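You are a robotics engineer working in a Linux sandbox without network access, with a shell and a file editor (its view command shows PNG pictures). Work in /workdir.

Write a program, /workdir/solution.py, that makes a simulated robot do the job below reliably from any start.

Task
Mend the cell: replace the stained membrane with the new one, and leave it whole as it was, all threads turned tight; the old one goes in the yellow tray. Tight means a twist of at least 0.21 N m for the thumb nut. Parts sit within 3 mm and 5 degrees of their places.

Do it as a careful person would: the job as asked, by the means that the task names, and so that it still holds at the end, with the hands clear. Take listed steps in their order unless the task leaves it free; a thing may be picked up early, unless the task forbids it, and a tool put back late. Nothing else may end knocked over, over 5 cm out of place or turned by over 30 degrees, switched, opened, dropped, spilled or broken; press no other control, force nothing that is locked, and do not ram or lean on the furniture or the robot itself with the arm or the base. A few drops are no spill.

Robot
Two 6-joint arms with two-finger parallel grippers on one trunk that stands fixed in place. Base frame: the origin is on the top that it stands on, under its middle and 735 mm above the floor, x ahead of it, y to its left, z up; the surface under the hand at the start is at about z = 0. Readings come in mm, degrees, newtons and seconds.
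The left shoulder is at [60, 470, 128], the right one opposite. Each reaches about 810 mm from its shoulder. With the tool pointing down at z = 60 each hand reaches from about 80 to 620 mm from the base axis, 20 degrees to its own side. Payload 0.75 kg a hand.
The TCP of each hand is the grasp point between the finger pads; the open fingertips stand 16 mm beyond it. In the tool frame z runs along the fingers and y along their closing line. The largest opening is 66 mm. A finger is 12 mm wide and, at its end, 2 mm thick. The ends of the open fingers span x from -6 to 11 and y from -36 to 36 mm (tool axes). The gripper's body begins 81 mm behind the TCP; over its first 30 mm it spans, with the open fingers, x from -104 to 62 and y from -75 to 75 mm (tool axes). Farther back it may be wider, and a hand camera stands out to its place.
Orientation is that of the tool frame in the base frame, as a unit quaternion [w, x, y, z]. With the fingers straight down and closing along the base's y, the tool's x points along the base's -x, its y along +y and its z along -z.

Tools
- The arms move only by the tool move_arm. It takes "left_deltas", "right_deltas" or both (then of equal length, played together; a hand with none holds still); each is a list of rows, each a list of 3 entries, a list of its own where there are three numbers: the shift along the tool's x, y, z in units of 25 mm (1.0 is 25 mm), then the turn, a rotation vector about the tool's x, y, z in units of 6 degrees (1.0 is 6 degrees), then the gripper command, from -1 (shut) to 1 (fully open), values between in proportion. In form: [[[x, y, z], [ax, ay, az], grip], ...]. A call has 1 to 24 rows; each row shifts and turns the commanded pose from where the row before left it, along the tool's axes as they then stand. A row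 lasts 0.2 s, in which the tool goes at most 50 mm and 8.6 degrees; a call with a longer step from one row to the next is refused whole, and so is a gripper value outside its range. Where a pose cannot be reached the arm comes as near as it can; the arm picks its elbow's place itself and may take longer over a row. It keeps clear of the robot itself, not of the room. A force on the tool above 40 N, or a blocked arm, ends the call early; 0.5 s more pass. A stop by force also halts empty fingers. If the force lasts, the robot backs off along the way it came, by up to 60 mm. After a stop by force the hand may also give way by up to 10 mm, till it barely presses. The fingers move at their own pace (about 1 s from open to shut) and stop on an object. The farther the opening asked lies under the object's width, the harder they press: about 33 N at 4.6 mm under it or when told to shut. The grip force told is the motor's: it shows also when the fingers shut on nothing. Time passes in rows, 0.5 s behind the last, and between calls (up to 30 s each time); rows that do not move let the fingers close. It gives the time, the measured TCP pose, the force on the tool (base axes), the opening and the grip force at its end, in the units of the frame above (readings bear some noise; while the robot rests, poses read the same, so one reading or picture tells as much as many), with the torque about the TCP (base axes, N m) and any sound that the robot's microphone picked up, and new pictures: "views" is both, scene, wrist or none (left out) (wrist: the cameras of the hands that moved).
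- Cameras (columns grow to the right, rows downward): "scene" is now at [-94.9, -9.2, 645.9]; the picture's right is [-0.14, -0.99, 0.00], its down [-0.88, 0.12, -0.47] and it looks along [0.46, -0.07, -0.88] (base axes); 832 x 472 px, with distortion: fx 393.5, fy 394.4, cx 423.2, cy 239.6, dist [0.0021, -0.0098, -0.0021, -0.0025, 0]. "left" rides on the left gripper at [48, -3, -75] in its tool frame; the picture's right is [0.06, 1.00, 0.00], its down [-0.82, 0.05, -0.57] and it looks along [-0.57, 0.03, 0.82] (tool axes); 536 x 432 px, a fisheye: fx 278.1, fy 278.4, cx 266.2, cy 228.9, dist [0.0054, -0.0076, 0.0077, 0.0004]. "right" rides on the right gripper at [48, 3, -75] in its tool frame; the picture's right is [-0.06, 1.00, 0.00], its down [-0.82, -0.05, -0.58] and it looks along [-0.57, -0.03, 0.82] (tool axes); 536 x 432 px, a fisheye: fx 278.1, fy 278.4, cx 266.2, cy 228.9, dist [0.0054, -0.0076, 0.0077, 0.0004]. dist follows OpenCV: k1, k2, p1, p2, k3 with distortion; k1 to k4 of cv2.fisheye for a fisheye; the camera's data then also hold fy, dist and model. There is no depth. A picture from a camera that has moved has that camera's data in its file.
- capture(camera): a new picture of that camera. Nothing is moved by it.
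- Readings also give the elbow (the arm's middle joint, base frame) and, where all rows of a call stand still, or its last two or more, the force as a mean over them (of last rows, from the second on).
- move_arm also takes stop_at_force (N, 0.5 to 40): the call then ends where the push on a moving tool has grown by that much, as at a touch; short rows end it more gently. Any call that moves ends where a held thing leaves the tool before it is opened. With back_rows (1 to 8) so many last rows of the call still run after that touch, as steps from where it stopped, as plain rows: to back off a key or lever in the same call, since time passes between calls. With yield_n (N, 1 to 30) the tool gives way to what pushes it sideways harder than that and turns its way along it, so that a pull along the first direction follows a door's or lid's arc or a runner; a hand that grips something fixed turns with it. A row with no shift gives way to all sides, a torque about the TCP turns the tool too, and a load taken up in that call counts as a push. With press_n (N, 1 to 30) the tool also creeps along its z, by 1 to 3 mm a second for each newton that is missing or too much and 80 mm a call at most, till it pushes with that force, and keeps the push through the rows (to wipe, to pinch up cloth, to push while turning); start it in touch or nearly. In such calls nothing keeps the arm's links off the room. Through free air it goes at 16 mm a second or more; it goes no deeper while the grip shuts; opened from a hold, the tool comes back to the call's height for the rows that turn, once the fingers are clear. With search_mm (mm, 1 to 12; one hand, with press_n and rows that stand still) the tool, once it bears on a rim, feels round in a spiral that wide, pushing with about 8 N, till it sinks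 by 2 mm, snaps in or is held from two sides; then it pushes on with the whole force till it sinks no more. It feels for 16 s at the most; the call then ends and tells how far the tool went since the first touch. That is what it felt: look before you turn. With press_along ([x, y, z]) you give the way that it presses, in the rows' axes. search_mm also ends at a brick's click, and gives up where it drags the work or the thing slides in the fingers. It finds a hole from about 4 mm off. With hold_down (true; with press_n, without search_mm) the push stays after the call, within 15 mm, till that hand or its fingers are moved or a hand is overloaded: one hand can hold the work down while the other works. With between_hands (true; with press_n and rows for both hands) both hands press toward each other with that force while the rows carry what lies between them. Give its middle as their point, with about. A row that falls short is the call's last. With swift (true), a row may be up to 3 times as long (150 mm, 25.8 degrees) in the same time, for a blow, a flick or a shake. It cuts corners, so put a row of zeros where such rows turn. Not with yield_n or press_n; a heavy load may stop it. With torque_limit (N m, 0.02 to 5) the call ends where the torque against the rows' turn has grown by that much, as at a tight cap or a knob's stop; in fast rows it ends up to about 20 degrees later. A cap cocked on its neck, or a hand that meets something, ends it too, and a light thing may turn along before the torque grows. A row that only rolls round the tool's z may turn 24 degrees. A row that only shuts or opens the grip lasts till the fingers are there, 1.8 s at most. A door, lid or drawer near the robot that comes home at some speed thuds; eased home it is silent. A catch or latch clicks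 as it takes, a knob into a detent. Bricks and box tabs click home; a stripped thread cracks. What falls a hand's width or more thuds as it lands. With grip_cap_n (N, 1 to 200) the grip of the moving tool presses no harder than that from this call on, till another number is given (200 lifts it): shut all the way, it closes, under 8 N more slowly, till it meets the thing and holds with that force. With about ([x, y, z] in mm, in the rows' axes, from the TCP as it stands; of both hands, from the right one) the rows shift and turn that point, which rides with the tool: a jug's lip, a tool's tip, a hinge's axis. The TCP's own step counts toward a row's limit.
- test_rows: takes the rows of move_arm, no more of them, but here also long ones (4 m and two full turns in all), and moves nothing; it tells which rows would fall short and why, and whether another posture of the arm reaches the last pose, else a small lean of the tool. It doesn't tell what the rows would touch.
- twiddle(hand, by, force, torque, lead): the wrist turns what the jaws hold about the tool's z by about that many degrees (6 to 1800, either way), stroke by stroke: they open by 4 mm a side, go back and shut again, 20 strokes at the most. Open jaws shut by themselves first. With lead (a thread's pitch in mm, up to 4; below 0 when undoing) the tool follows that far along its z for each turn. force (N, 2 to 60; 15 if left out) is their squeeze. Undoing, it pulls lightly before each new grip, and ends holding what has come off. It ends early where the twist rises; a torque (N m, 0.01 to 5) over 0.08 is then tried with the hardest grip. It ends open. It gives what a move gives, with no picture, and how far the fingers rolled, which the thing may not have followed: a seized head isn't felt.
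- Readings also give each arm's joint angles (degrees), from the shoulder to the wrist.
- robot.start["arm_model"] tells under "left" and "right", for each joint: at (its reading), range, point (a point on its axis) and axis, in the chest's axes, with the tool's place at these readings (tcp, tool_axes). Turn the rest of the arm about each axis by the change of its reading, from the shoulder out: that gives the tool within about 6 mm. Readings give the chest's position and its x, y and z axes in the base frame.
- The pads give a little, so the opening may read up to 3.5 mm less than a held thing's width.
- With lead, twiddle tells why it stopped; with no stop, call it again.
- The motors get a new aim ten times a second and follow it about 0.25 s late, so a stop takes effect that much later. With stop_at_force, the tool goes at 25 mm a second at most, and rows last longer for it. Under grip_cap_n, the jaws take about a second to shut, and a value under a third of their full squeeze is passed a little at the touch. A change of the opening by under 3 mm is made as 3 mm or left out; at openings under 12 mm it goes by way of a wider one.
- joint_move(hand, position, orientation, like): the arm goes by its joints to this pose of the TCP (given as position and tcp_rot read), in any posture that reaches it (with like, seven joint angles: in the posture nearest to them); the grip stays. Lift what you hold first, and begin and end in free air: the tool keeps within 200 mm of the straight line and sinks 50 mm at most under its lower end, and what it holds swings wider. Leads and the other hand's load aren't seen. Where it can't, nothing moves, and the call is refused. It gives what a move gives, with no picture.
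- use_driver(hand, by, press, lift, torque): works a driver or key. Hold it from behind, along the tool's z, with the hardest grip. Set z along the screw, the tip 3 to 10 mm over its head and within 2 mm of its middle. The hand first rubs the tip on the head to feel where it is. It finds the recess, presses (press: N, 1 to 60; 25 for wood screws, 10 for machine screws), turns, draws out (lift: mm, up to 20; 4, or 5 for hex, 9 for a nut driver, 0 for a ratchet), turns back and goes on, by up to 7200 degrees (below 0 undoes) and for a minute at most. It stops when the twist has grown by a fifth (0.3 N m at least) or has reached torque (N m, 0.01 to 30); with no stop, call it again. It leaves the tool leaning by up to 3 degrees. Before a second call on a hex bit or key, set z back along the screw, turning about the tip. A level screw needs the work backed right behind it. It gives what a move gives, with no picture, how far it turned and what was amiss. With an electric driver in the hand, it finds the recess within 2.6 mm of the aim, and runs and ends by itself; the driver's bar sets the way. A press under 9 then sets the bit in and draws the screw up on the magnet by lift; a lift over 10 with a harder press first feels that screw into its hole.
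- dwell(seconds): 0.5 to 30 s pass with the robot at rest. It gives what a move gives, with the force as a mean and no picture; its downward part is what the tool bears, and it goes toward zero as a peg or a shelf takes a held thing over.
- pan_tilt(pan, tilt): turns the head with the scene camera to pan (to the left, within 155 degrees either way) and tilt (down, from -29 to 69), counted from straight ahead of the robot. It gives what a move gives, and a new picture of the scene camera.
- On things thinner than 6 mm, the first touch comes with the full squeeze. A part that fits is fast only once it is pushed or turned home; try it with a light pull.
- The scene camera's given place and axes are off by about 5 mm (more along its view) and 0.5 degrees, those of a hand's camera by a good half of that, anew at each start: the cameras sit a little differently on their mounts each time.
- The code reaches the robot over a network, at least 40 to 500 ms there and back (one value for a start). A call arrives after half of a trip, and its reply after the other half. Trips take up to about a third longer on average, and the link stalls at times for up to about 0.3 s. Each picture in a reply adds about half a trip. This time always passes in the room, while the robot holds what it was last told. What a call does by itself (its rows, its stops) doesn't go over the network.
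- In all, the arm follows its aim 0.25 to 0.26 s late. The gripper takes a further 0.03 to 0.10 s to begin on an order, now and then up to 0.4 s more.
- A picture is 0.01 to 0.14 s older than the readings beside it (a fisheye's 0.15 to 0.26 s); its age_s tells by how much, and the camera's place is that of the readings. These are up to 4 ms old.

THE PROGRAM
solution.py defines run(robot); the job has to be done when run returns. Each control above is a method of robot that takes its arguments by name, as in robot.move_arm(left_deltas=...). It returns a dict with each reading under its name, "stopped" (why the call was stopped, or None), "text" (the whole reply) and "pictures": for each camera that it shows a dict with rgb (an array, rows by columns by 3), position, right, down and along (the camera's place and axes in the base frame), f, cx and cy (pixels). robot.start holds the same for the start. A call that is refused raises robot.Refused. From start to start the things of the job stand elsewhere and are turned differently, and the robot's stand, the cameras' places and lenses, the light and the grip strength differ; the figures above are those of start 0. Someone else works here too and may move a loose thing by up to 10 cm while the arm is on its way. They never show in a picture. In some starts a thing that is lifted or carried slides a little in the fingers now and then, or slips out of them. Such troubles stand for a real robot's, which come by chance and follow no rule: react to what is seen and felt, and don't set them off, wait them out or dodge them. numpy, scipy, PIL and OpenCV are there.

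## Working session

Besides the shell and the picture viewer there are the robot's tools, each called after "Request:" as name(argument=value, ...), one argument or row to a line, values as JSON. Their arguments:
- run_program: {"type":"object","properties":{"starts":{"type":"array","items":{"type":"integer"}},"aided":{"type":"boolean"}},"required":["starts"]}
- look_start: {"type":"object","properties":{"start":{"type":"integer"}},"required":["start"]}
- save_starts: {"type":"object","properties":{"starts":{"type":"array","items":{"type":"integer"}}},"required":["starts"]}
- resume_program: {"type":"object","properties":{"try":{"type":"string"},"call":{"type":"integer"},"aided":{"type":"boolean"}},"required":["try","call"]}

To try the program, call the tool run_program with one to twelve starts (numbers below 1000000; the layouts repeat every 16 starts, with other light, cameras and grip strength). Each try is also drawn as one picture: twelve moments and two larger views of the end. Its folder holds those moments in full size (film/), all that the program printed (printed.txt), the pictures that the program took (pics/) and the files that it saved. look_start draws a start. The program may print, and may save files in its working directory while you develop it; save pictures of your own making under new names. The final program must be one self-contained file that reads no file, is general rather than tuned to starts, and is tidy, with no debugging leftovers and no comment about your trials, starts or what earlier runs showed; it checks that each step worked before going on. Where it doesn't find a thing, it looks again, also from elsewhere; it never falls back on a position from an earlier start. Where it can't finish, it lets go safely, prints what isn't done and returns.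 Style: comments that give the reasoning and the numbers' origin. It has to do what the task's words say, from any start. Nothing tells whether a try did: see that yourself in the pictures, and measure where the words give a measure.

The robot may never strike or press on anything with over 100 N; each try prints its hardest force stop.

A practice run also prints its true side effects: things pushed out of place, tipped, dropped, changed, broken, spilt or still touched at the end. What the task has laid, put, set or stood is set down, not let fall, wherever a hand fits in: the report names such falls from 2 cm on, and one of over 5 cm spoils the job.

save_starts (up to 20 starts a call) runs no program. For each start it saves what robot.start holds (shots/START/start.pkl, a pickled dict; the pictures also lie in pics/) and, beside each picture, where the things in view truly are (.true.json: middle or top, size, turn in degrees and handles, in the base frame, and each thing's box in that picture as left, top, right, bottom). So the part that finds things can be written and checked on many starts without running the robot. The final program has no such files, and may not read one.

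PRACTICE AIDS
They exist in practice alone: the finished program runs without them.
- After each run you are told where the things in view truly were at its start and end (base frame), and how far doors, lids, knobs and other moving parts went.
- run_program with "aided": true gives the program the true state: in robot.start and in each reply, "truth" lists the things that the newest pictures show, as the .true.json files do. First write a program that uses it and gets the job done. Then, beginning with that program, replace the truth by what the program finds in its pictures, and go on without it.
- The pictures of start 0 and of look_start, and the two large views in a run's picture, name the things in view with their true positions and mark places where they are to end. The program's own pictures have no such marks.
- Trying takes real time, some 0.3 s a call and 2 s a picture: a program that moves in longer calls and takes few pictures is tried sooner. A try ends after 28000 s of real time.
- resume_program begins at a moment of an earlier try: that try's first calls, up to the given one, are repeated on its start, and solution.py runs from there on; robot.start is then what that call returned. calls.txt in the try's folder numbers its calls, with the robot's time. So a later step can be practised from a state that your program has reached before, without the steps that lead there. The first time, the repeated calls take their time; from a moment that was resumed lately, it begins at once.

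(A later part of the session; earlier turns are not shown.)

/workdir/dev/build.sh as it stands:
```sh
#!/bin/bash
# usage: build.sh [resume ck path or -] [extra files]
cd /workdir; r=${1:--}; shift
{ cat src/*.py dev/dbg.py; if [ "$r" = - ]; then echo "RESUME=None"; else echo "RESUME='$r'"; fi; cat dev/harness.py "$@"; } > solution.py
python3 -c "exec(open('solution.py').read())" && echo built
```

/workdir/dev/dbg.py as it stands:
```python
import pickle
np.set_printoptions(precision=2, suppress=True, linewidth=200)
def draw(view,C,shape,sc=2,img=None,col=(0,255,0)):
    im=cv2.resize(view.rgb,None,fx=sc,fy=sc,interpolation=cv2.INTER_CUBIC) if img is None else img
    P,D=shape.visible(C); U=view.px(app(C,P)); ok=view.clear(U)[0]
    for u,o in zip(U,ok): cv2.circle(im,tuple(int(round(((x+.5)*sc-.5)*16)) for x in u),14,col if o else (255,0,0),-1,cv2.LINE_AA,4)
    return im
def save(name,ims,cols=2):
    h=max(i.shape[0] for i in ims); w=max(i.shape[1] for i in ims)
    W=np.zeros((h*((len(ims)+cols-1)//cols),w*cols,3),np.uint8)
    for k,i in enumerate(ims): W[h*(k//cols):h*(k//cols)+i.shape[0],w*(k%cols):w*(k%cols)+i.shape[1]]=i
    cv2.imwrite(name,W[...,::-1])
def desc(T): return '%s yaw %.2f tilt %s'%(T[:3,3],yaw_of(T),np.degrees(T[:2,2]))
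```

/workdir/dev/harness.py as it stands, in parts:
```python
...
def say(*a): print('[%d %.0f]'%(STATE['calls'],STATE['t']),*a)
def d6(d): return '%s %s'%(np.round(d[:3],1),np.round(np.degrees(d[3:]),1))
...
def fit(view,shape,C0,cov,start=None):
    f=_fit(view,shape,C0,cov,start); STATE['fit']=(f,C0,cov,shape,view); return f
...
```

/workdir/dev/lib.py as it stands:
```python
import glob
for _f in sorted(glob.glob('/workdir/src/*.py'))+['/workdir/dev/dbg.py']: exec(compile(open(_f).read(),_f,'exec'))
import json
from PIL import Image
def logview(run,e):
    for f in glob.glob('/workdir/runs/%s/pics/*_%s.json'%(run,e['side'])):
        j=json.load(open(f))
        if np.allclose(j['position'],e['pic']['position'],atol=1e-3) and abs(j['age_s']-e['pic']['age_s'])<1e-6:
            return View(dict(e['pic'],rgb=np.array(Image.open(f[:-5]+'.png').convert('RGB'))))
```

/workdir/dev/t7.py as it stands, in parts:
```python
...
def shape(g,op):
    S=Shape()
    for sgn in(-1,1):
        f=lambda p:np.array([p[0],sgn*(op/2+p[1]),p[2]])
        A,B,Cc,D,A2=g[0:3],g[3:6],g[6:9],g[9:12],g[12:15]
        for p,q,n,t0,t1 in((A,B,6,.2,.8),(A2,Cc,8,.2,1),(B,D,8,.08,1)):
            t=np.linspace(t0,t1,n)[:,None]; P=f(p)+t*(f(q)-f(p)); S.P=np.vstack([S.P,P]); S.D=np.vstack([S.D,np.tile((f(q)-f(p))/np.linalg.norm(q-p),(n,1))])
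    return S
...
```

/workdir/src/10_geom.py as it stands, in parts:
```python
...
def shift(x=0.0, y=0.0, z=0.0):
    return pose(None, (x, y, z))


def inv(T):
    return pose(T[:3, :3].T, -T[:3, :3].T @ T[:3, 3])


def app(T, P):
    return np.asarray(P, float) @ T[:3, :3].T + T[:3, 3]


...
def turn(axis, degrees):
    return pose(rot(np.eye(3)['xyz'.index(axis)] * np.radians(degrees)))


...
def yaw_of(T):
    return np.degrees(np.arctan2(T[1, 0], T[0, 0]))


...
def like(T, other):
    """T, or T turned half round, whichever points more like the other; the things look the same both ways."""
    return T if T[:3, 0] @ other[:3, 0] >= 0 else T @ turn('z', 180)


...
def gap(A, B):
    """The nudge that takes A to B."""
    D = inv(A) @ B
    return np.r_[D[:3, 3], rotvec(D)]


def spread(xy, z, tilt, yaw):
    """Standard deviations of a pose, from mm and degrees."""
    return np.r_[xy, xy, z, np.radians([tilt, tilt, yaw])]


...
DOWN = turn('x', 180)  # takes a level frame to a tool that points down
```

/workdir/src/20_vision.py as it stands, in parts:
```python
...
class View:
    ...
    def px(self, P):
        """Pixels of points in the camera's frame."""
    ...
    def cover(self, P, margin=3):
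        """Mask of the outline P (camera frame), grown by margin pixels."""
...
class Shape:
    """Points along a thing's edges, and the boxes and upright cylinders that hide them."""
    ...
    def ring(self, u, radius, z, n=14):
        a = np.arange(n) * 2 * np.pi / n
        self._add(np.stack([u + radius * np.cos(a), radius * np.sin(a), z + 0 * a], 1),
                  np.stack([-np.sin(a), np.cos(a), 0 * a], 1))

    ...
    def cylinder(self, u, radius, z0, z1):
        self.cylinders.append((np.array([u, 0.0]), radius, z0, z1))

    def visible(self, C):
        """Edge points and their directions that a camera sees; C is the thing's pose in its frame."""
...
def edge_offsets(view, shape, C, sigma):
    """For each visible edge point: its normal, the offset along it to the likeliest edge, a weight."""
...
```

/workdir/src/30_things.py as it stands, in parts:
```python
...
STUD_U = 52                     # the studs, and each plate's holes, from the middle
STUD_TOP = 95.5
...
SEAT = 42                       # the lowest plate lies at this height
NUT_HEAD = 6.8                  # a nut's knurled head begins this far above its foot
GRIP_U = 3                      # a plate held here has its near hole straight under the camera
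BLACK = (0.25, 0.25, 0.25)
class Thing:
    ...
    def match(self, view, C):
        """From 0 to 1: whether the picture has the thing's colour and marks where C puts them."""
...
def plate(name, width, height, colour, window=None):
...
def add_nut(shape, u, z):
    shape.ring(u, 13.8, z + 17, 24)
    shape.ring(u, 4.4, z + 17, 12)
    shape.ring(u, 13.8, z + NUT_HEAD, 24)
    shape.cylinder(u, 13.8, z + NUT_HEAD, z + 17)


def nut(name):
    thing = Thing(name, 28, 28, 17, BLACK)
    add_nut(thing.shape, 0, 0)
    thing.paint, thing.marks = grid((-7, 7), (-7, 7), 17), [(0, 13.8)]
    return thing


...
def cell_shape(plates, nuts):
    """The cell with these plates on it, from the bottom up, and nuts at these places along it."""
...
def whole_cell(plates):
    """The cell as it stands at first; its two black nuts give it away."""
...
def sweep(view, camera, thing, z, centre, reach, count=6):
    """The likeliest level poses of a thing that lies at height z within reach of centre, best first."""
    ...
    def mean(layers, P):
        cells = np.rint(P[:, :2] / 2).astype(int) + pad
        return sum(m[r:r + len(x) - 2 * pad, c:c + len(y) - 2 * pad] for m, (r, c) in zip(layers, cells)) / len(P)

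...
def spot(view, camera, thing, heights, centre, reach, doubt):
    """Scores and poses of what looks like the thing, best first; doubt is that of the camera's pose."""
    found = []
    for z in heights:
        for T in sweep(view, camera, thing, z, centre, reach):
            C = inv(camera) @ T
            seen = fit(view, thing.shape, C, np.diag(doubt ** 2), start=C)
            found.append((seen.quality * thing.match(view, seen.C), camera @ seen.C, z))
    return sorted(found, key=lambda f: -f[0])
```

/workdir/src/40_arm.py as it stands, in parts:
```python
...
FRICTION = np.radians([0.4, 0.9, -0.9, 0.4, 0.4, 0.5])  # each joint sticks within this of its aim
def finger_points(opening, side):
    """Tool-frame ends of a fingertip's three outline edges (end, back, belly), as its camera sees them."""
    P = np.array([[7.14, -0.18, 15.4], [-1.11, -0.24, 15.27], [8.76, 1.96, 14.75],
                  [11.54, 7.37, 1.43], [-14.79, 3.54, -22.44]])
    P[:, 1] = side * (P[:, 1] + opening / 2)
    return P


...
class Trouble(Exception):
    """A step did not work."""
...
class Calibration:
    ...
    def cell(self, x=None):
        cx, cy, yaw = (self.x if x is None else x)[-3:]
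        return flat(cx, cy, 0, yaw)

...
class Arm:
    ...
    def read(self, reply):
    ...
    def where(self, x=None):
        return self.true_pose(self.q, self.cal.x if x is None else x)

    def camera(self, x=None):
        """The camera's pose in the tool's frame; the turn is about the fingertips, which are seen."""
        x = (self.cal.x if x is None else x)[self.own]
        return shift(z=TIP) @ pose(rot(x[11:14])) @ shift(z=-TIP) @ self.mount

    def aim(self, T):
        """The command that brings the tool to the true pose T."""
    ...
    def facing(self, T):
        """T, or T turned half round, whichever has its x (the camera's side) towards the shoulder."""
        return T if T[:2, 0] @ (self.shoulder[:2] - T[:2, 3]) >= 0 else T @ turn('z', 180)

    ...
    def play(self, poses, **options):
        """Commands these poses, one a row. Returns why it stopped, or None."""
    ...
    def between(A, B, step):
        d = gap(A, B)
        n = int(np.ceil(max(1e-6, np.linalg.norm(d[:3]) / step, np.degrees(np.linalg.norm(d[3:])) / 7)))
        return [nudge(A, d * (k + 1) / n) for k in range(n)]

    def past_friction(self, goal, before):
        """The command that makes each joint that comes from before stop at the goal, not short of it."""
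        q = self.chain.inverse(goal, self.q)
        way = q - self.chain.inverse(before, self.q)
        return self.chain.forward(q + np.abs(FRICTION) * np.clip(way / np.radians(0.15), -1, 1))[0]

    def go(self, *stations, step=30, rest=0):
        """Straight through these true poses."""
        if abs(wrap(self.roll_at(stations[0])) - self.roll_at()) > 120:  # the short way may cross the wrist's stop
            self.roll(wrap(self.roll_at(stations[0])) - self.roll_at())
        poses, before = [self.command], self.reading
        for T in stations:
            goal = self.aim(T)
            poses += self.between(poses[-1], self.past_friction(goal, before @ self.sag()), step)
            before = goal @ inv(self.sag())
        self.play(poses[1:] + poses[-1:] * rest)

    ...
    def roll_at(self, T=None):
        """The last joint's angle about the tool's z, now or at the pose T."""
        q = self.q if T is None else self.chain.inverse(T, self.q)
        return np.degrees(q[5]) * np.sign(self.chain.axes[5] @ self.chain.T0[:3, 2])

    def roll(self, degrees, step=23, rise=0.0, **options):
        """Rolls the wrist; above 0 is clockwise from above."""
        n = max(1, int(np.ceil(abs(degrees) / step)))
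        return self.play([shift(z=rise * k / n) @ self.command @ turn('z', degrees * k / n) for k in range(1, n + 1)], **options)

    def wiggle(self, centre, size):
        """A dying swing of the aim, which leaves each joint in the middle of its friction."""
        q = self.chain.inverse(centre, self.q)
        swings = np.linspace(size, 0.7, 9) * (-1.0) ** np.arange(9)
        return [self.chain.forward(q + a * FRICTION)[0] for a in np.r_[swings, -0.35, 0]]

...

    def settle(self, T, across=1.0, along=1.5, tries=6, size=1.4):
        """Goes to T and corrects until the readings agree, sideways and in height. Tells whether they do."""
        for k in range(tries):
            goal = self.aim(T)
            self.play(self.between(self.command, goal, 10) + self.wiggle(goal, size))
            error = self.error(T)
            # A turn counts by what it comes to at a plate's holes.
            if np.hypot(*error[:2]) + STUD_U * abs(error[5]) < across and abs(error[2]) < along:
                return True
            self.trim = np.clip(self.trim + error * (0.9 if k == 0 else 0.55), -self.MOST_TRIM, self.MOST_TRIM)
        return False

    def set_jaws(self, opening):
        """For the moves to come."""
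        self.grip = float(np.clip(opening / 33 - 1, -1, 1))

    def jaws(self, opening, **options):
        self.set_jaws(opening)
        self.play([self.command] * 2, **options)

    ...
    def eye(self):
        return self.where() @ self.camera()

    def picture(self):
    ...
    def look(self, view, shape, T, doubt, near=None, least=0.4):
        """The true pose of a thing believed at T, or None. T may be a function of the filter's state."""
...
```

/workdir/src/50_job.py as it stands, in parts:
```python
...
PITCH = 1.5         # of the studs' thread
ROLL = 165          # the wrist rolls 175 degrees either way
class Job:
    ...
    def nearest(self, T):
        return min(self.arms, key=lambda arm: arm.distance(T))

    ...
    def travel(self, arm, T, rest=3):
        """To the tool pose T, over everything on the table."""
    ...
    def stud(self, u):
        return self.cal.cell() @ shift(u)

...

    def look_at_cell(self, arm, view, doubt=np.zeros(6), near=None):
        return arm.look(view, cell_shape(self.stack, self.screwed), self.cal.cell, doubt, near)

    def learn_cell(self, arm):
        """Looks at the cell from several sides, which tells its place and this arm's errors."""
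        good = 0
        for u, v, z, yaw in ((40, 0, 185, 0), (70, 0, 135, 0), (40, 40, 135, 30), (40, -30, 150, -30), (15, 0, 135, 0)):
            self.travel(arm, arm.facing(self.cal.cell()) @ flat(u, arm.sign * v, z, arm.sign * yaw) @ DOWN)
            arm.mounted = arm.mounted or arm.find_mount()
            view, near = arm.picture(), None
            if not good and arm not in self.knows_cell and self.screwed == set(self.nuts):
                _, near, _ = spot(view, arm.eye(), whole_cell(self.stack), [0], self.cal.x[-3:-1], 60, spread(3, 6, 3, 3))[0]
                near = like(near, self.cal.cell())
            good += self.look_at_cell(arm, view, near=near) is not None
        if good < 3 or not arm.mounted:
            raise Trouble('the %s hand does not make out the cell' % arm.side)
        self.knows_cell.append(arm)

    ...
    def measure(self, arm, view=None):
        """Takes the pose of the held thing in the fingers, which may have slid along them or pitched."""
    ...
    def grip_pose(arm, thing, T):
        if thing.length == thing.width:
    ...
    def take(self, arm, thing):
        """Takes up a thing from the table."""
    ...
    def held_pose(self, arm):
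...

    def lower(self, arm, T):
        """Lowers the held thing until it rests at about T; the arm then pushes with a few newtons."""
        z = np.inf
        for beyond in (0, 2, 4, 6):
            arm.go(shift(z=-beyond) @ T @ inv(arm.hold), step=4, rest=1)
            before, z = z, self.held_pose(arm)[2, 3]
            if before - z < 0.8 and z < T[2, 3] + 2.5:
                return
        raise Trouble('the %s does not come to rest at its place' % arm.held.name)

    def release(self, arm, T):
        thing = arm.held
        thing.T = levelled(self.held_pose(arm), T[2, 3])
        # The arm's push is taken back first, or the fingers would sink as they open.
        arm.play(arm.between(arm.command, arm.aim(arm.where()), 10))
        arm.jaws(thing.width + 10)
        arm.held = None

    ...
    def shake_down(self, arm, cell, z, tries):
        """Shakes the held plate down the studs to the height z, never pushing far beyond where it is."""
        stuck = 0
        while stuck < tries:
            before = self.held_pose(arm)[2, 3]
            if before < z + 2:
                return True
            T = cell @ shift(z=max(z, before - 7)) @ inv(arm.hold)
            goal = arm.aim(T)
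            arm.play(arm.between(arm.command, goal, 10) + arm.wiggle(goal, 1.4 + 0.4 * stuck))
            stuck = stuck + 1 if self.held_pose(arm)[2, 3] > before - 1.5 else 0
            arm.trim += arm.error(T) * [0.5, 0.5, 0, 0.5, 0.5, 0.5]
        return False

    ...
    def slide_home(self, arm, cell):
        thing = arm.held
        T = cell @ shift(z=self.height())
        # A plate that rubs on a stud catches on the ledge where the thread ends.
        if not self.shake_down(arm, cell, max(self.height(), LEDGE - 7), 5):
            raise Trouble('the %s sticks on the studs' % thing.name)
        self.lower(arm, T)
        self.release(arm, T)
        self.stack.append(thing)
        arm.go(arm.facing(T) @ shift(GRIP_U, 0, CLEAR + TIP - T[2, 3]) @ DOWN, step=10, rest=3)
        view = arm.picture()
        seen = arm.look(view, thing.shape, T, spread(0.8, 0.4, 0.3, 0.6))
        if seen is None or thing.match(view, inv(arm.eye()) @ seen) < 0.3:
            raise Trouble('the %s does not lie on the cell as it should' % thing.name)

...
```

```bash
cd /workdir && cat > dev/t18.py <<'E'
exec(open('dev/lib.py').read())
run='011_start20'
L=pickle.load(open('runs/%s/log.pkl'%run,'rb'))
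ims=[]
for e in L:
    v=logview(run,e); im=cv2.resize(v.rgb,None,fx=1,fy=1)
    for C,col in((e['C0'],(255,0,0)),(e['C'],(0,255,0))):
        S=whole_cell([plate('',w,h,(1,1,1)) for w,h in((48,6),(50,6),(52,7),(54,16),(56,8))]).shape
        for u in v.px(app(C,S.visible(C)[0])): cv2.circle(im,tuple(int(x) for x in u),1,col,-1)
    ims.append(im)
save('pics/m.png',ims,3)
E
python3 dev/t18.py
```

```text
(no output)
```

View /workdir/pics/m.png

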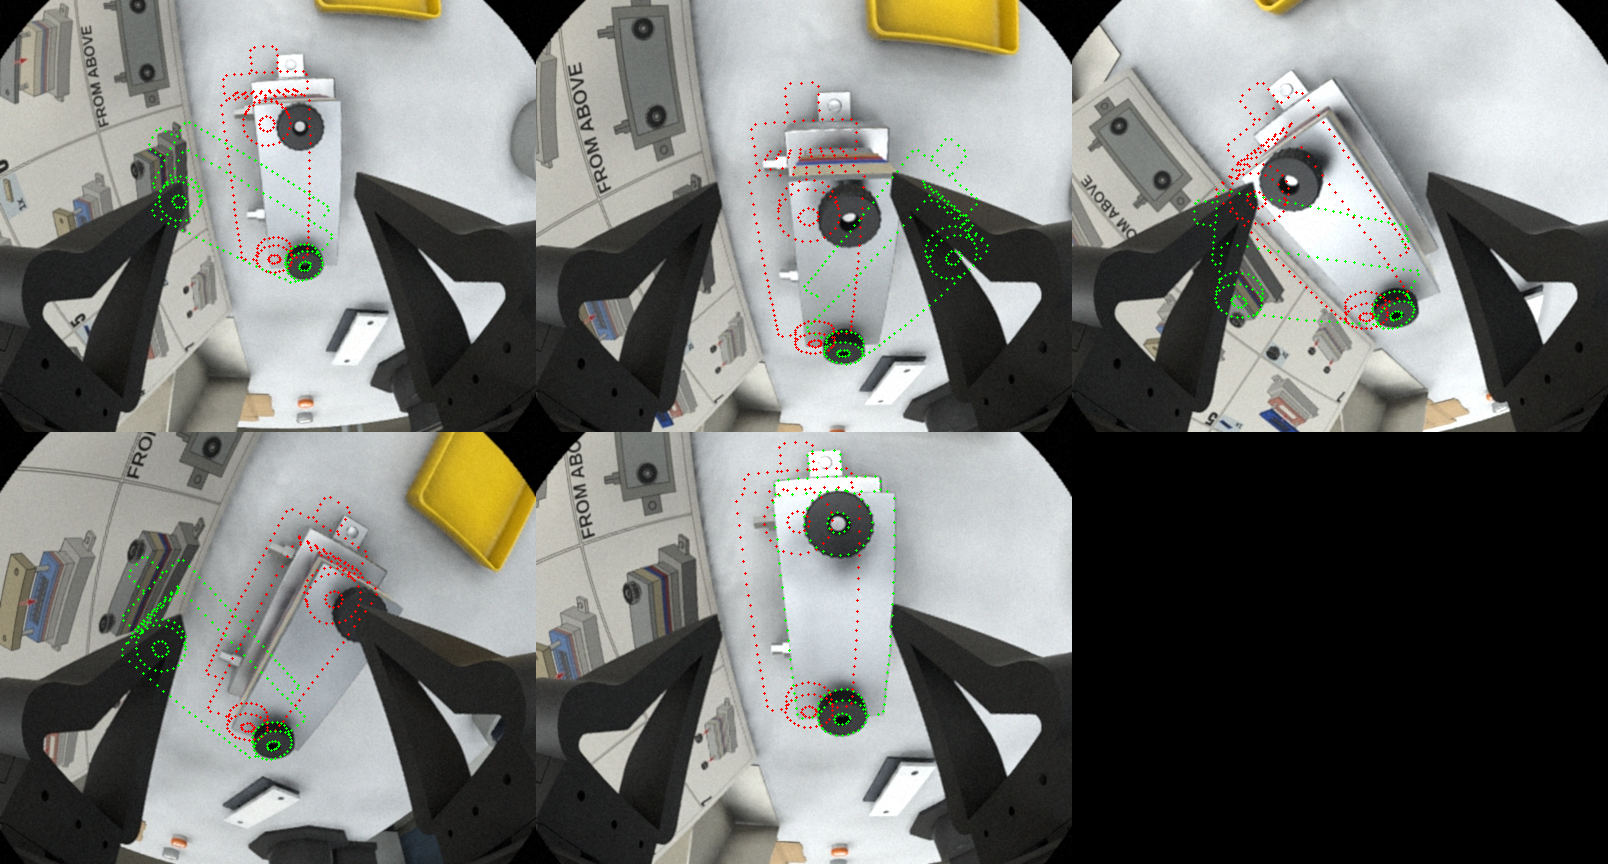

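```bash
cd /workdir && cat > dev/t19.py <<'E'
exec(open('dev/lib.py').read())
ims=[]
for run in('011_start16','011_start17','011_start25'):
    L=pickle.load(open('runs/%s/log.pkl'%run,'rb'))
    for e in [e for e in L if e.get('name')=='thumb nut'][1::2]:
        v=logview(run,e); n=nut('')
        c=v.px(app(e['C'],[0,0,12])).astype(int)
        im=draw(v,e['C'],n.shape,sc=4)[(c[1]-62)*4:(c[1]+62)*4,(c[0]-62)*4:(c[0]+62)*4]
        im=(255*(im/255.)**0.6).astype(np.uint8)
        ims.append(im); print(run,e['hold'][:3,3],np.degrees(e['hold'][:2,2]))
save('pics/m.png',ims,3)
E
python3 dev/t19.py
```

```text
011_start16 [-0.53 -0.12 23.2 ] [ 1.18 -0.1 ]
011_start16 [-0.78 -0.12 24.38] [0.91 0.06]
011_start17 [-1.16  0.05 24.91] [0.85 0.36]
011_start17 [ 0.82 -0.05 19.85] [-0.07  0.4 ]
011_start25 [-1.44  0.07 23.86] [0.81 0.36]
011_start25 [-0.03 -0.04 20.99] [0.26 0.67]
```

View /workdir/pics/m.png

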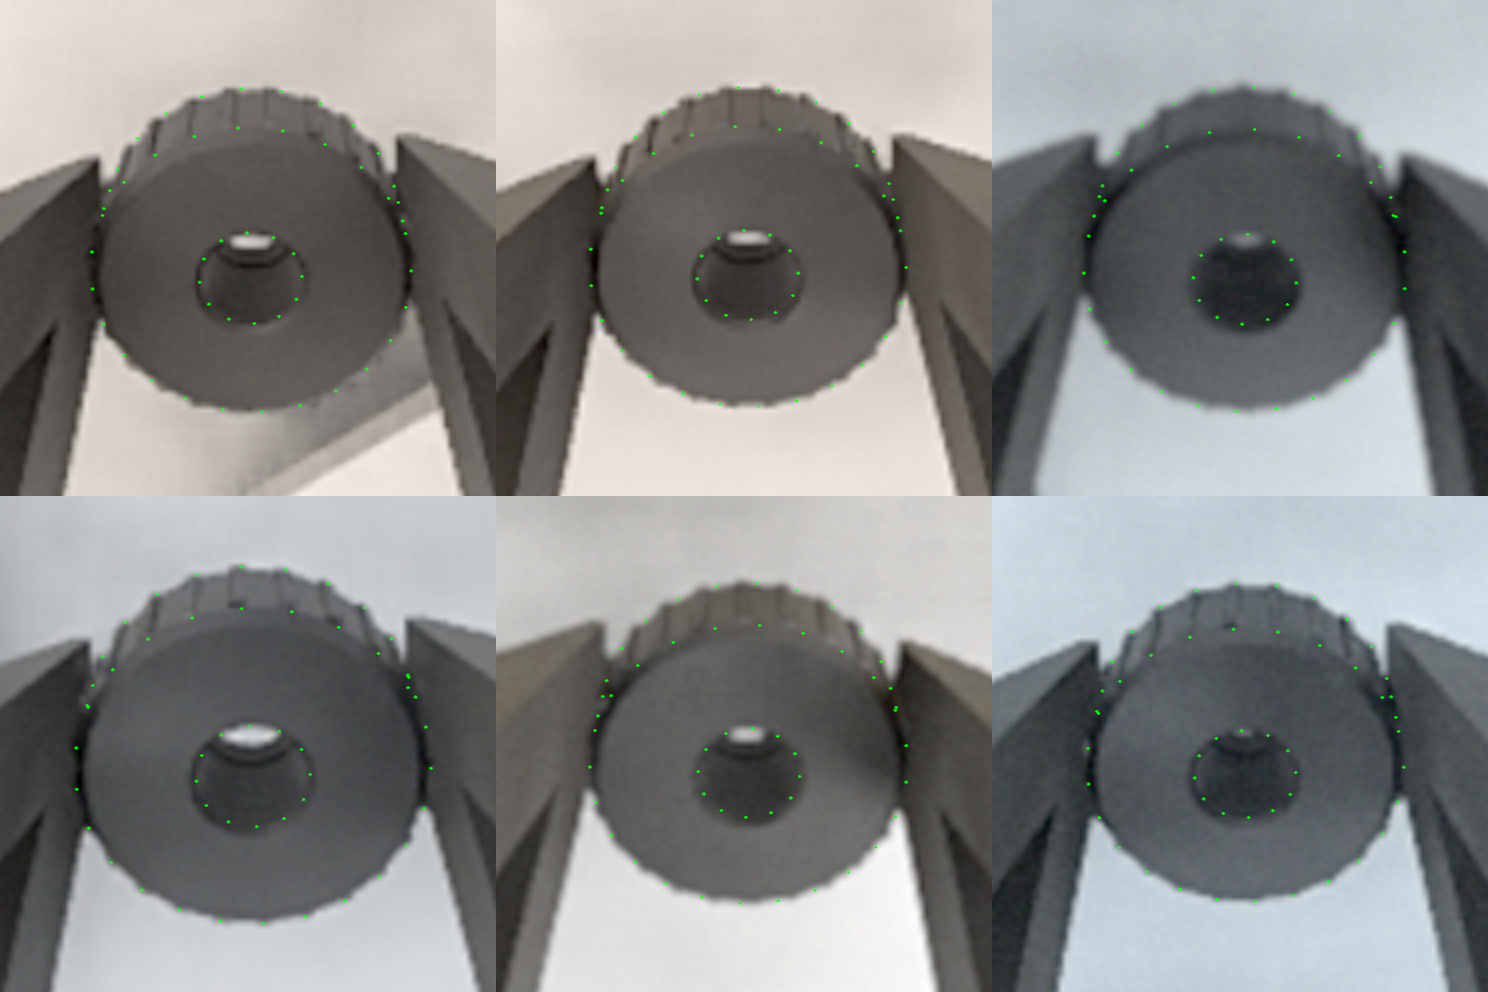

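```bash
cd /workdir && cat > dev/t20.py <<'E'
exec(open('dev/lib.py').read())
PL=[plate('',w,h,(1,1,1)) for w,h in((48,6),(50,6),(52,7),(54,16),(56,8))]
bare=cell_shape(PL,(-52,52)); keep=~((bare.P[:,2]>86)); bare.P,bare.D=bare.P[keep],bare.D[keep]
cyl=bare.cylinders; bare.cylinders=[]
data=[]
for run in('011_start16','011_start17','011_start25','010_start20'):
    L=pickle.load(open('runs/%s/log.pkl'%run,'rb'))
    for e in L:
        if e.get('name')=='thumb nut': break
        if e['tag']=='cell' and e['ok']:
            v=logview(run,e)
            for side in (-1, 1):
                a, b, c, d, f = finger_points(e['opening'], side)
                v.blind |= v.cover(app(inv(e['camera']), [a, c, c + 2 * (d - c), [14, side * 120, -20], [-20, side * 120, -70], b + 2.2 * (f - b), b]))
            blind=v.blind.copy()
            for u in(-52,52):
                S=Shape(); S.ring(u,15,102,24); v.blind|=v.cover(app(e['C'],S.P)); S=Shape(); S.ring(u,15,91,24); v.blind|=v.cover(app(e['C'],S.P))
            f=fit(v,bare,e['C'],np.diag(spread(1,1,.5,.5)**2),start=e['C']); v.blind=blind
            data.append((v,f.C)); print(run,np.round(gap(e['C'],f.C)[:3],2),end='; ')
print()
def resid(r,z,which):
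    rows=[]
    for v,C in data:
        for u in(-52,52):
            S=Shape(); S.ring(u,r,z,48); eye=inv(C)[:3,3]; e=eye[:2]-[u,0]; ang=np.degrees(np.arctan2(np.hypot(*e),eye[2]-z))
            rad=(S.P[:,:2]-[u,0])/r; c=rad@e/np.hypot(*e)
            m={'far':c<0.1,'near':c>0.3,'all':c>-2}[which]
            if which=='near' and ang<15: continue
            S.P,S.D=S.P[m],S.D[m]
            P,n,o,w=edge_offsets(v,S,C,1.0)
            if not len(P): continue
            rad=np.c_[(P[:,:2]-[u,0])/r,0*P[:,0]]
            uv=v.px(app(C,P)); jr=((v.px(app(C,P+rad*.01))-uv)*n).sum(1)*100; jz=((v.px(app(C,P+[0,0,.01]))-uv)*n).sum(1)*100
            rows+=list(zip(jr,jz,o,w))
    A=np.array(rows); W=A[:,3:]; H=A[:,:2].T@(A[:,:2]*W); d=np.linalg.solve(H,A[:,:2].T@(A[:,2]*A[:,3])); return d,A[:,3].mean(),np.sqrt(np.diag(np.linalg.inv(H)))
for name,r,z,which in(('far sil',13.8,102,'far'),('near bottom',13.8,91.8,'near'),('near top',13.8,101.5,'near'),('near face',13,102,'near'),('bore',4.5,102,'all'),('bore far',4.5,102,'far')):
    for k in range(8):
        d,q,sd=resid(r,z,which); r+=d[0]; z+=d[1]
    print(name,'r %.2f z %.2f q %.2f'%(r,z-85,q),sd)
E
python3 dev/t20.py
```

```text
011_start16 [ 0.17 -0.16 -0.85]; 011_start16 [ 0.11  0.08 -0.24]; 011_start16 [ 0.09 -0.07 -0.17]; 011_start16 [ 0.17 -0.12  0.29]; 011_start16 [ 0.02  0.13 -0.07]; 011_start16 [-0.08 -0.06 -0.68]; 011_start17 [ 0.06  0.06 -0.54]; 011_start17 [ 0.   -0.01  0.05]; 011_start17 [ 0.03 -0.01 -0.52]; 011_start17 [ 0.26 -0.3   0.51]; 011_start17 [ 0.26 -0.06 -0.27]; 011_start17 [ 0.09 -0.13 -1.46]; 011_start17 [-0.05  0.05 -0.96]; 011_start17 [ 0.1   0.01 -0.09]; 011_start17 [-0.19 -0.34  0.55]; 011_start17 [-0.09  0.14  0.14]; 011_start17 [-0.24  0.1  -0.68]; 011_start25 [ 0.02 -0.27 -1.25]; 011_start25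 [-0.2   0.16 -0.06]; 011_start25 [0.07 0.06 0.16]; 011_start25 [-0.29 -0.24 -0.05]; 011_start25 [-0.    0.1  -0.16]; 011_start25 [ 0.16 -0.27 -0.59]; 011_start25 [ 0.12 -0.01 -0.16]; 011_start25 [ 0.06  0.12 -0.21]; 011_start25 [ 0.97  0.01 -0.69]; 011_start25 [ 0.33 -0.19 -0.6 ]; 011_start25 [-0.3   0.09 -0.19]; 010_start20 [-0.16 -0.02 -1.03]; 010_start20 [ 0.01 -0.14 -0.81]; 010_start20 [ 0.04 -0.17 -0.34]; 010_start20 [-0.04 -0.39  0.53]; 010_start20 [ 0.35 -0.13 -1.12]; 010_start20 [ 0.01 -0.08 -0.4 ]; 010_start20 [0.11 0.03 0.03]; 010_start20 [ 0.02  0.09 -0.2 ]; 010_start20 [ 0.36 -0.13  0.43]; 010_start20 [ 0.28 -0.13 -0.48]; 010_start20 [-0.21 -0.13 -1.11]; 
far sil r 14.19 z 16.60 q 0.86 [0.03 0.05]
near bottom r 14.30 z 7.14 q 0.78 [0.04 0.08]
near top r 14.84 z 17.96 q 0.46 [0.04 0.08]
near face r 12.85 z 17.04 q 0.59 [0.04 0.08]
bore r 4.45 z 17.60 q 0.72 [0.01 0.03]
bore far r 4.65 z 17.03 q 0.76 [0.02 0.05]
```

```bash
cd /workdir && python3 - <<'E'
p='src/30_things.py'; s=open(p).read()
s=s.replace('''    shape.ring(u, 13.8, z + 17, 24)
    shape.ring(u, 4.4, z + 17, 12)
    shape.ring(u, 13.8, z + NUT_HEAD, 24)
    shape.cylinder(u, 13.8, z + NUT_HEAD, z + 17)
''','''    shape.ring(u, 4.6, z + 17, 12)  # the bore
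    shape.ring(u, NUT_R, z + 16.5, 24)
    shape.ring(u, NUT_R, z + NUT_HEAD, 24)
    shape.cylinder(u, NUT_R, z + NUT_HEAD, z + 16.5)
''').replace("13.8","NUT_R").replace("NUT_HEAD = 6.8                  # a nut's knurled head begins this far above its foot\n","NUT_HEAD = 7                    # a nut's knurled head begins this far above its foot\nNUT_R = 14.2                    # over the knurl\n")
open(p,'w').write(s)
E
cat > dev/t21.py <<'E'
exec(open('dev/lib.py').read())
import time
def blind(v,e):
    rows, cols = np.indices((v.h, v.w)); v.blind = np.hypot(cols - v.c[0], rows - v.c[1]) > 285
    for side in (-1, 1):
        a, b, c, d, f = finger_points(e['opening'], side)
        v.blind |= v.cover(app(inv(e['camera']), [a, c, c + 2 * (d - c), [14, side * 120, -20], [-20, side * 120, -70], b + 2.2 * (f - b), b]))
    return v
if __name__=='__main__':
  for run in('010_start16','011_start16','011_start17','011_start25'):
    L=pickle.load(open('runs/%s/log.pkl'%run,'rb'))
    for e in [e for e in L if e.get('name')=='thumb nut']:
        v=blind(logview(run,e),e); n=nut(''); C=e['C']
        for k in range(3): C=fit(v,n.shape,C,np.diag(np.r_[1.5,.7,3,np.radians([1,1.5,.7])]**2)).C
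        T=e['where']@e['camera']@C; t=min([t for t in e['truth'] if t['name']=='thumb nut'],key=lambda t:np.linalg.norm(t['centre'][:2]-T[:2,3]))
        print(run,e['hold'][:3,3],(e['camera']@C)[:3,3],'z %.1f'%T[2,3],t['foot_top_z'],t['centre'][2]-8.5,t['tilt'])
E
python3 dev/t21.py
cat > dev/t22.py <<'E'
__name__='x'; exec(open('dev/t21.py').read())
PL=[plate('',w,h,(1,1,1)) for w,h in((48,6),(50,6),(52,7),(54,16),(56,8))]
run='011_start20'
for e in pickle.load(open('runs/%s/log.pkl'%run,'rb')):
    v=blind(logview(run,e),e); cam=e['where']@e['camera']; T0=cam@e['C0']
    print([ (T[:2,3],round(yaw_of(T))) for T in sweep(v,cam,whole_cell(PL),0,T0[:2,3],60)])
    t=time.time(); f=fit(v,whole_cell(PL).shape,e['C0'],e['cov']); print(' direct %.2f m %.2f'%(f.quality,whole_cell(PL).match(v,f.C)),(cam@f.C)[:3,3],time.time()-t)
E
python3 dev/t22.py
```

```text
010_start16 [-1.19 -0.17 22.8 ] [-2.05 -0.3  24.21] z 118.9 [119.0, 137.0] 119.5 2
010_start16 [-1.28 -0.13 22.74] [-2.18 -0.11 24.04] z 29.7 [31.0, 48.0] 30.5 1
010_start16 [ 0.13 -0.17 22.94] [-0.78 -0.2  24.45] z 115.8 [115.0, 133.0] 115.5 0
010_start16 [-0.01 -0.17 23.14] [-0.75 -0.2  24.42] z 31.6 [31.0, 48.0] 31.5 1
011_start16 [-0.29 -0.04 22.69] [-1.47 -0.12 24.38] z 115.3 [115.0, 132.0] 115.5 1
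011_start16 [-0.53 -0.12 23.2 ] [-1.3  -0.23 24.55] z 27.3 [27.0, 45.0] 27.5 1
011_start16 [-0.47 -0.11 23.98] [-1.55 -0.2  25.71] z 114.2 [114.0, 131.0] 113.5 1
011_start16 [-0.78 -0.12 24.38] [-1.56 -0.19 25.66] z 31.5 [31.0, 49.0] 31.5 1
011_start17 [-0.8   0.1  24.48] [-1.56 -0.04 25.78] z 114.3 [113.0, 131.0] 113.5 1
011_start17 [-1.16  0.05 24.91] [-1.77  0.05 25.98] z 31.6 [31.0, 48.0] 30.5 1
011_start17 [ 0.65 -0.06 20.08] [-0.16 -0.   20.96] z 117.6 [116.0, 133.0] 116.5 0
011_start17 [ 0.82 -0.05 19.85] [ 0.11 -0.29 20.89] z 31.3 [29.0, 46.0] 29.5 1
011_start25 [-1.31  0.1  23.57] [-2.18  0.06 24.93] z 116.6 [116.0, 133.0] 116.5 1
011_start25 [-1.44  0.07 23.86] [-2.    0.07 24.88] z 25.8 [24.0, 42.0] 24.5 1
011_start25 [-0.11  0.02 21.11] [-0.61 -0.12 21.94] z 118.6 [117.0, 135.0] 117.5 1
011_start25 [-0.03 -0.04 20.99] [-1.07 -0.09 22.13] z 33.1 [31.0, 48.0] 31.5 1
[(array([301.88,  37.47]), 93), (array([355.88,  -6.53]), 9), (array([289.88,  35.47]), 102), (array([337.88,  61.47]), 138), (array([265.88,  21.47]), 135), (array([343.88,  73.47]), 153)]
 direct 0.79 m 0.83 [295.67  43.73   4.13] 0.564525842666626
[(array([301.88,  35.47]), 93), (array([299.88,  53.47]), 90), (array([313.88,  33.47]), 81), (array([261.88,  69.47]), 42), (array([317.88,  57.47]), 111), (array([283.88,  55.47]), 72)]
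 direct 0.78 m 0.77 [298.31  42.48   6.21] 0.5478830337524414
[(array([303.88,  37.47]), 87), (array([355.88,  93.47]), 177), (array([349.88,  71.47]), 150), (array([283.88,  49.47]), 66), (array([339.88,  57.47]), 132), (array([291.88,  35.47]), 99)]
 direct 0.76 m 0.71 [298.21  42.91   2.93] 0.5488920211791992
[(array([301.88,  47.47]), 96), (array([323.88,  55.47]), 123), (array([269.88,  53.47]), 60), (array([285.88,  47.47]), 78), (array([347.88,  87.47]), 168), (array([341.88,  73.47]), 150)]
 direct 0.79 m 0.80 [298.47  41.77   6.17] 0.5446960926055908
[(array([311.41,  30.68]), 93), (array([363.41, -11.32]), 12), (array([345.41,  44.68]), 132), (array([361.41, -37.32]), 162), (array([345.41,  18.68]), 51), (array([275.41,  14.68]), 135)]
 direct 0.79 m 0.82 [311.07  29.92  -0.45] 0.4691336154937744
```

```bash
cd /workdir && python3 - <<'E'
p='src/30_things.py'; s=open(p).read()
s=s.replace('''            seen = fit(view, thing.shape, C, np.diag(doubt ** 2), start=C)
            found.append((seen.quality * thing.match(view, seen.C), camera @ seen.C, z))
''','''            # To a hand's camera the sweep's grain is many pixels, so that takes a search first.
            seen = fit(view, thing.shape, C, np.diag(doubt ** 2), start=None if view.fisheye else C)
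            T = camera @ seen.C
            found.append((seen.quality * thing.match(view, seen.C), T, min(heights, key=lambda h: abs(h - T[2, 3]))))
''')
open(p,'w').write(s)
p='src/40_arm.py'; s=open(p).read()
s=s.replace("np.abs(FRICTION) * np.clip(way / np.radians(0.15), -1, 1)","0.85 * np.abs(FRICTION) * np.clip(way / np.radians(0.6), -1, 1)")
s=s.replace('''    def set_jaws(self''','''    def shake_to(self, T, size=1.4):
        """Goes to T once, as near as what the tool touches lets it."""
        goal = self.aim(T)
        self.play(self.between(self.command, goal, 10) + self.wiggle(goal, size))

    def set_jaws(self''')
s=s.replace('''            goal = self.aim(T)
            self.play(self.between(self.command, goal, 10) + self.wiggle(goal, size))
            error = self.error(T)''','''            self.shake_to(T)
            error = self.error(T)''').replace("tries=6, size=1.4):","tries=6):")
open(p,'w').write(s)
p='src/50_job.py'; s=open(p).read()
a=s.index('    def lower(self, arm, T):'); b=s.index('    def release(')
s=s[:a]+'''    def lower(self, arm, T):
        """Lowers the held thing until it rests at about T; the arm then pushes with a few newtons."""
        z = np.inf
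        for beyond in (1, 4, 7):
            arm.shake_to(shift(z=-beyond) @ T @ inv(arm.hold))
            before, z = z, self.held_pose(arm)[2, 3]
            if before - z < 1.0 and z < T[2, 3] + 3:
                return
        raise Trouble('the %s does not come to rest at its place' % arm.held.name)

'''+s[b:]
s=s.replace('''            goal = arm.aim(T)
            arm.play(arm.between(arm.command, goal, 10) + arm.wiggle(goal, 1.4 + 0.4 * stuck))
''','''            arm.shake_to(T, 1.4 + 0.4 * stuck)
''')
s=s.replace('''            raise Trouble('the %s sticks on the studs' % thing.name)
''','''            raise Trouble('the %s sticks on the studs' % thing.name)
        arm.go(shift(z=min(4, self.held_pose(arm)[2, 3] - T[2, 3])) @ T @ inv(arm.hold), step=4)
''')
s=s.replace('''            view, near = arm.picture(), None
            if not good and arm not in self.knows_cell and self.screwed == set(self.nuts):
                _, near, _ = spot(view, arm.eye(), whole_cell(self.stack), [0], self.cal.x[-3:-1], 60, spread(3, 6, 3, 3))[0]
                near = like(near, self.cal.cell())
            good += self.look_at_cell(arm, view, near=near) is not None
''','''            good += self.look_at_cell(arm, arm.picture()) is not None
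''').replace('''doubt=np.zeros(6), near=None):
        return arm.look(view, cell_shape(self.stack, self.screwed), self.cal.cell, doubt, near)''','''doubt=np.zeros(6)):
        return arm.look(view, cell_shape(self.stack, self.screwed), self.cal.cell, doubt)''')
open(p,'w').write(s)
E
cat > dev/x1.py <<'E'
def nuttruth(job,u):
    job.robot.capture(camera=job.at_work.side); c=[t for t in STATE['truth'] if t['name']=='thumb nut']
    t=min(c,key=lambda t:np.linalg.norm(np.array(t['centre'][:2])-job.stud(u)[:2,3])); say('   TRUE',t['centre'],t['foot_top_z'],'yaw',t['yaw'],'tilt',t['tilt'])
def experiment(job):
    u=STUD_U; arm=job.nearest(job.stud(u)); thing=job.nuts[u]
    job.take(arm,thing)
    def over(dx,dz):
        F=arm.facing(job.stud(u))
        return F@shift(dx,0,STUD_TOP+dz)@turn('z',yaw_of(DOWN@arm.hold))@inv(arm.hold)
    job.travel(arm,over(26,14))
    v=arm.picture(); job.measure(arm,v)
    C=inv(arm.camera())@arm.hold
    for z in(7,17):
        S=Shape(); S.ring(0,15,z,24); v.blind|=v.cover(app(C,S.P))
    job.look_at_cell(arm,v,spread(.5,.3,0,0))
    job.travel(arm,over(0,8)); job.travel(arm,over(0,6))
    arm.settle(over(0,4),across=0.5,along=2,tries=6)
    nuttruth(job,u)
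    for dz in(-2,-5):
        arm.shake_to(over(0,dz)); say('on',d6(gap(job.stud(u),job.held_pose(arm)@turn('z',yaw_of(job.stud(u))-yaw_of(job.held_pose(arm))))),arm.force)
    nuttruth(job,u)
    for k in range(2): arm.roll((-ROLL-arm.roll_at())/(2-k))
    nuttruth(job,u)
    for k in range(6): arm.roll(55,rise=-PITCH*55/360)
    nuttruth(job,u)
    low=arm.where()[2,3]
    arm.play([shift(z=20)@arm.command]*3); say('pull',arm.where()[2,3]-low,arm.force); nuttruth(job,u)
    if arm.where()[2,3]-low>5: return
    G=job.grip_pose(arm,thing,job.stud(u)@shift(z=STUD_TOP-3))
    arm.play([shift(z=-15)@arm.command]*2)
    for stroke in range(8):
        arm.jaws(40); arm.held=None; arm.roll(-ROLL-arm.roll_at()); arm.jaws(0)
        if stroke<3: arm.roll(2*ROLL,rise=-PITCH*330/360); nuttruth(job,u); continue
        if arm.roll(2*ROLL,step=7,rise=-PITCH*330/360,torque_limit=0.06):
            nuttruth(job,u)
            if arm.roll_at()>-150: break
    else: return
    arm.jaws(40); arm.roll(-ROLL-arm.roll_at()); arm.jaws(0)
    for k in range(40):
        arm.roll(3 if k<20 else 12,step=1.5); say('   cmd-read %.2f'%np.degrees(gap(arm.reading,arm.command)[5]))
        if k%3==2: nuttruth(job,u)
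E
dev/build.sh 011_start16/ck_2.pkl dev/x1.py; grep STEP runs/011_start16/printed.txt
```

```text
built
[0 0] STEP 0 find the cell, the tray and the new membrane
[17 36] STEP 1 take off a thumb nut
[79 152] STEP 2 take off a thumb nut
[140 265] STEP 3 take off the clamp plate
[162 303] STEP 4 take off the cover block
[183 342] STEP 5 take off the feed spacer
[204 381] STEP 6 take off the seal frame
[225 420] STEP 7 lay the stained membrane in the tray
[246 460] STEP 8 put on the new membrane
[319 602] STEP 9 put on the seal frame
[353 676] STEP 10 put on the feed spacer
[382 735] STEP 11 put on the cover block
    say('STEP',k,what); step()
```

```bash
cd /workdir && sed -i "s/^    job.take(arm,thing)/    thing.shape=nut('').shape; job.take(arm,thing)/" dev/x1.py && dev/build.sh 011_start16/ck_2.pkl dev/x1.py
```

```text
built
```

Request:
resume_program(
  try="011_start16",
  call=79,
  aided=true,
)

```text
start 16: the program ran to its end; ended at 364 s after 119 calls; force stops 0; side effects: none; picture: runs/012_start16/film.png
truly, at the start (base frame, mm): new membrane middle [153.0, 152.0, 21.0], turned -56.0 degrees; seal frame middle [310.0, -65.0, 51.0], turned -90.0 degrees; feed spacer middle [310.0, -65.0, 57.0], turned -90.0 degrees; cover block middle [310.0, -65.0, 69.0], turned -90.0 degrees; clamp plate middle [310.0, -65.0, 81.0], turned -90.0 degrees; thumb nut middle [310.0, -13.0, 93.0], turned -90.0 degrees; thumb nut middle [310.0, -117.0, 93.0], turned -90.0 degrees; stained membrane middle [310.0, -65.0, 45.0], turned -90.0 degrees; yellow tray inside top [230.0, -300.0, 4.0], turned -90.0 degrees; cell leaflet middle [488.0, -63.0, 133.0], turned -89.0 degrees; tray middle [230.0, -300.0, 14.0], turned -90.0 degrees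; membrane rest middle [153.0, 152.0, 9.0], turned -56.0 degrees; model leaflet middle [620.0, -391.0, 133.0], turned 0.0 degrees; box leaflet middle [620.0, 262.0, 133.0], turned -180.0 degrees; oxygen stem middle [382.0, -600.0, 53.0], turned 90.0 degrees; oxygen stem middle [319.0, -600.0, 53.0], turned 90.0 degrees
truly, at the end (base frame, mm): new membrane middle [153.0, 152.0, 21.0], turned -56.0 degrees; seal frame middle [310.0, -65.0, 51.0], turned -90.0 degrees; feed spacer middle [310.0, -65.0, 57.0], turned -90.0 degrees; cover block middle [310.0, -65.0, 69.0], turned -90.0 degrees; clamp plate middle [310.0, -65.0, 81.0], turned -90.0 degrees; thumb nut middle [310.0, -13.0, 93.0], turned -17.0 degrees; thumb nut middle [310.0, -117.0, 93.0], turned -90.0 degrees; stained membrane middle [310.0, -65.0, 45.0], turned -90.0 degrees; yellow tray inside top [230.0, -300.0, 4.0], turned -90.0 degrees; cell leaflet middle [488.0, -63.0, 133.0], turned -89.0 degrees; membrane rest middle [153.0, 152.0, 9.0], turned -56.0 degrees; tray middle [230.0, -300.0, 14.0], turned -90.0 degrees; desiccant pot middle [300.0, 470.0, 10.0], turned 175.0 degrees; powder tin middle [300.0, 590.0, 10.0], turned -170.0 degrees; brown sample box right front ear middle [456.0, 415.0, 2.0], turned to -0.0 degrees (shut 90.0, open 0.0); brown sample box inner wall middle [403.0, 520.0, 2.0], turned to 0.0 degrees (shut 90.0, open 0.0)
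truly, parts that move: brown sample box right front ear turns from 90 (shut) to 0 (open) degrees: -0 at the start, -0 to -0 on the way, -0 at the end; brown sample box inner wall turns from 90 (shut) to 0 (open) degrees: 0 at the start, 0 to 0 on the way, 0 at the end
 [85.0, 102.0] yaw -3.0 tilt 0
[190 350]   roll 12 -> -10.6 at [306.9 -18.4 110. ] F [-0.3 -2.1  4.8] Mz 0.5 open 25.8
[190 350]    cmd-read 1.88
[191 352]   roll 12 -> 1.3 at [305.4 -19.1 110.1] F [2.7 3.1 9.5] Mz 0.53 open 25.0
[191 352]    cmd-read 1.95
[192 354]   roll 12 -> 13.1 at [303.4 -19.5 110. ] F [ -4.3 -10.7   2.8] Mz 0.67 open 24.4
[192 354]    cmd-read 2.26
[193 354]    TRUE [310.0, -13.0, 93.0] [85.0, 102.0] yaw -14.0 tilt 0
[194 356]   roll 12 -> 25.2 at [302.  -18.4 110. ] F [-4.2 -7.3  4.8] Mz 0.55 open 23.6
[194 356]    cmd-read 2.31
[195 359]   roll 12 -> 37.6 at [299.  -18.1 109.9] F [-2.  -2.8  6.7] Mz 0.41 open 21.2
[195 359]    cmd-read 2.17
[196 361]   roll 12 -> 50.3 at [295.9 -16.3 110.2] F [ -8.6 -10.7   4.3] Mz 0.18 open 17.4
[196 361]    cmd-read 1.74
[197 361]    TRUE [310.0, -13.0, 93.0] [85.0, 102.0] yaw -17.0 tilt 0
[198 364] STOPPED stopped in row 8 (right hand): the held thing left the tool; the commanded pose is now the measured one
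[198 364] EXC ent call last):
  File "solution.py", line 1404, in run
    if resume and 'experiment' in globals(): return experiment(job)
                                                    ~~~~~~~~~~^^^^^
  File "solution.py", line 1451, in experiment
    arm.roll(3 if k<20 else 12,step=1.5); say('   cmd-read %.2f'%np.degrees(gap(arm.reading,arm.command)[5]))
    ~~~~~~~~^^^^^^^^^^^^^^^^^^^^^^^^^^^^
  File "solution.py", line 1326, in <lambda>
    f=getattr(cls,name); setattr(cls,name,lambda s,*a,**k:g(f,s,*a,**k))
                                                          ~^^^^^^^^^^^^
  File "solution.py", line 1344, in _
    r=f(s,d,*a,**k); say('  roll %.0f -> %.1f'%(d,s.roll_at()),'at',s.where()[:3,3].round(1),'F',s.force,'Mz',s.moment[2],'open',s.opening); return r
  File "solution.py", line 781, in roll
    return self.play([shift(z=rise * k / n) @ self.command @ turn('z', degrees * k / n) for k in range(1, n + 1)], **options)
           ~~~~~~~~~^^^^^^^^^^^^^^^^^^^^^^^^^^^^^^^^^^^^^^^^^^^^^^^^^^^^^^^^^^^^^^^^^^^^^^^^^^^^^^^^^^^^^^^^^^^^^^^^^^^^^^^^^
  File "solution.py", line 1326, in <lambda>
    f=getattr(cls,name); setattr(cls,name,lambda s,*a,**k:g(f,s,*a,**k))
                                                          ~^^^^^^^^^^^^
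  File "solution.py", line 1362, in _
    r=f(s,poses,**k)
  File "solution.py", line 743, in play
    raise Trouble(stopped)
<run_path>.Trouble: stopped in row 8 (right hand): the held thing left the tool; the commanded pose is now the measured one
```

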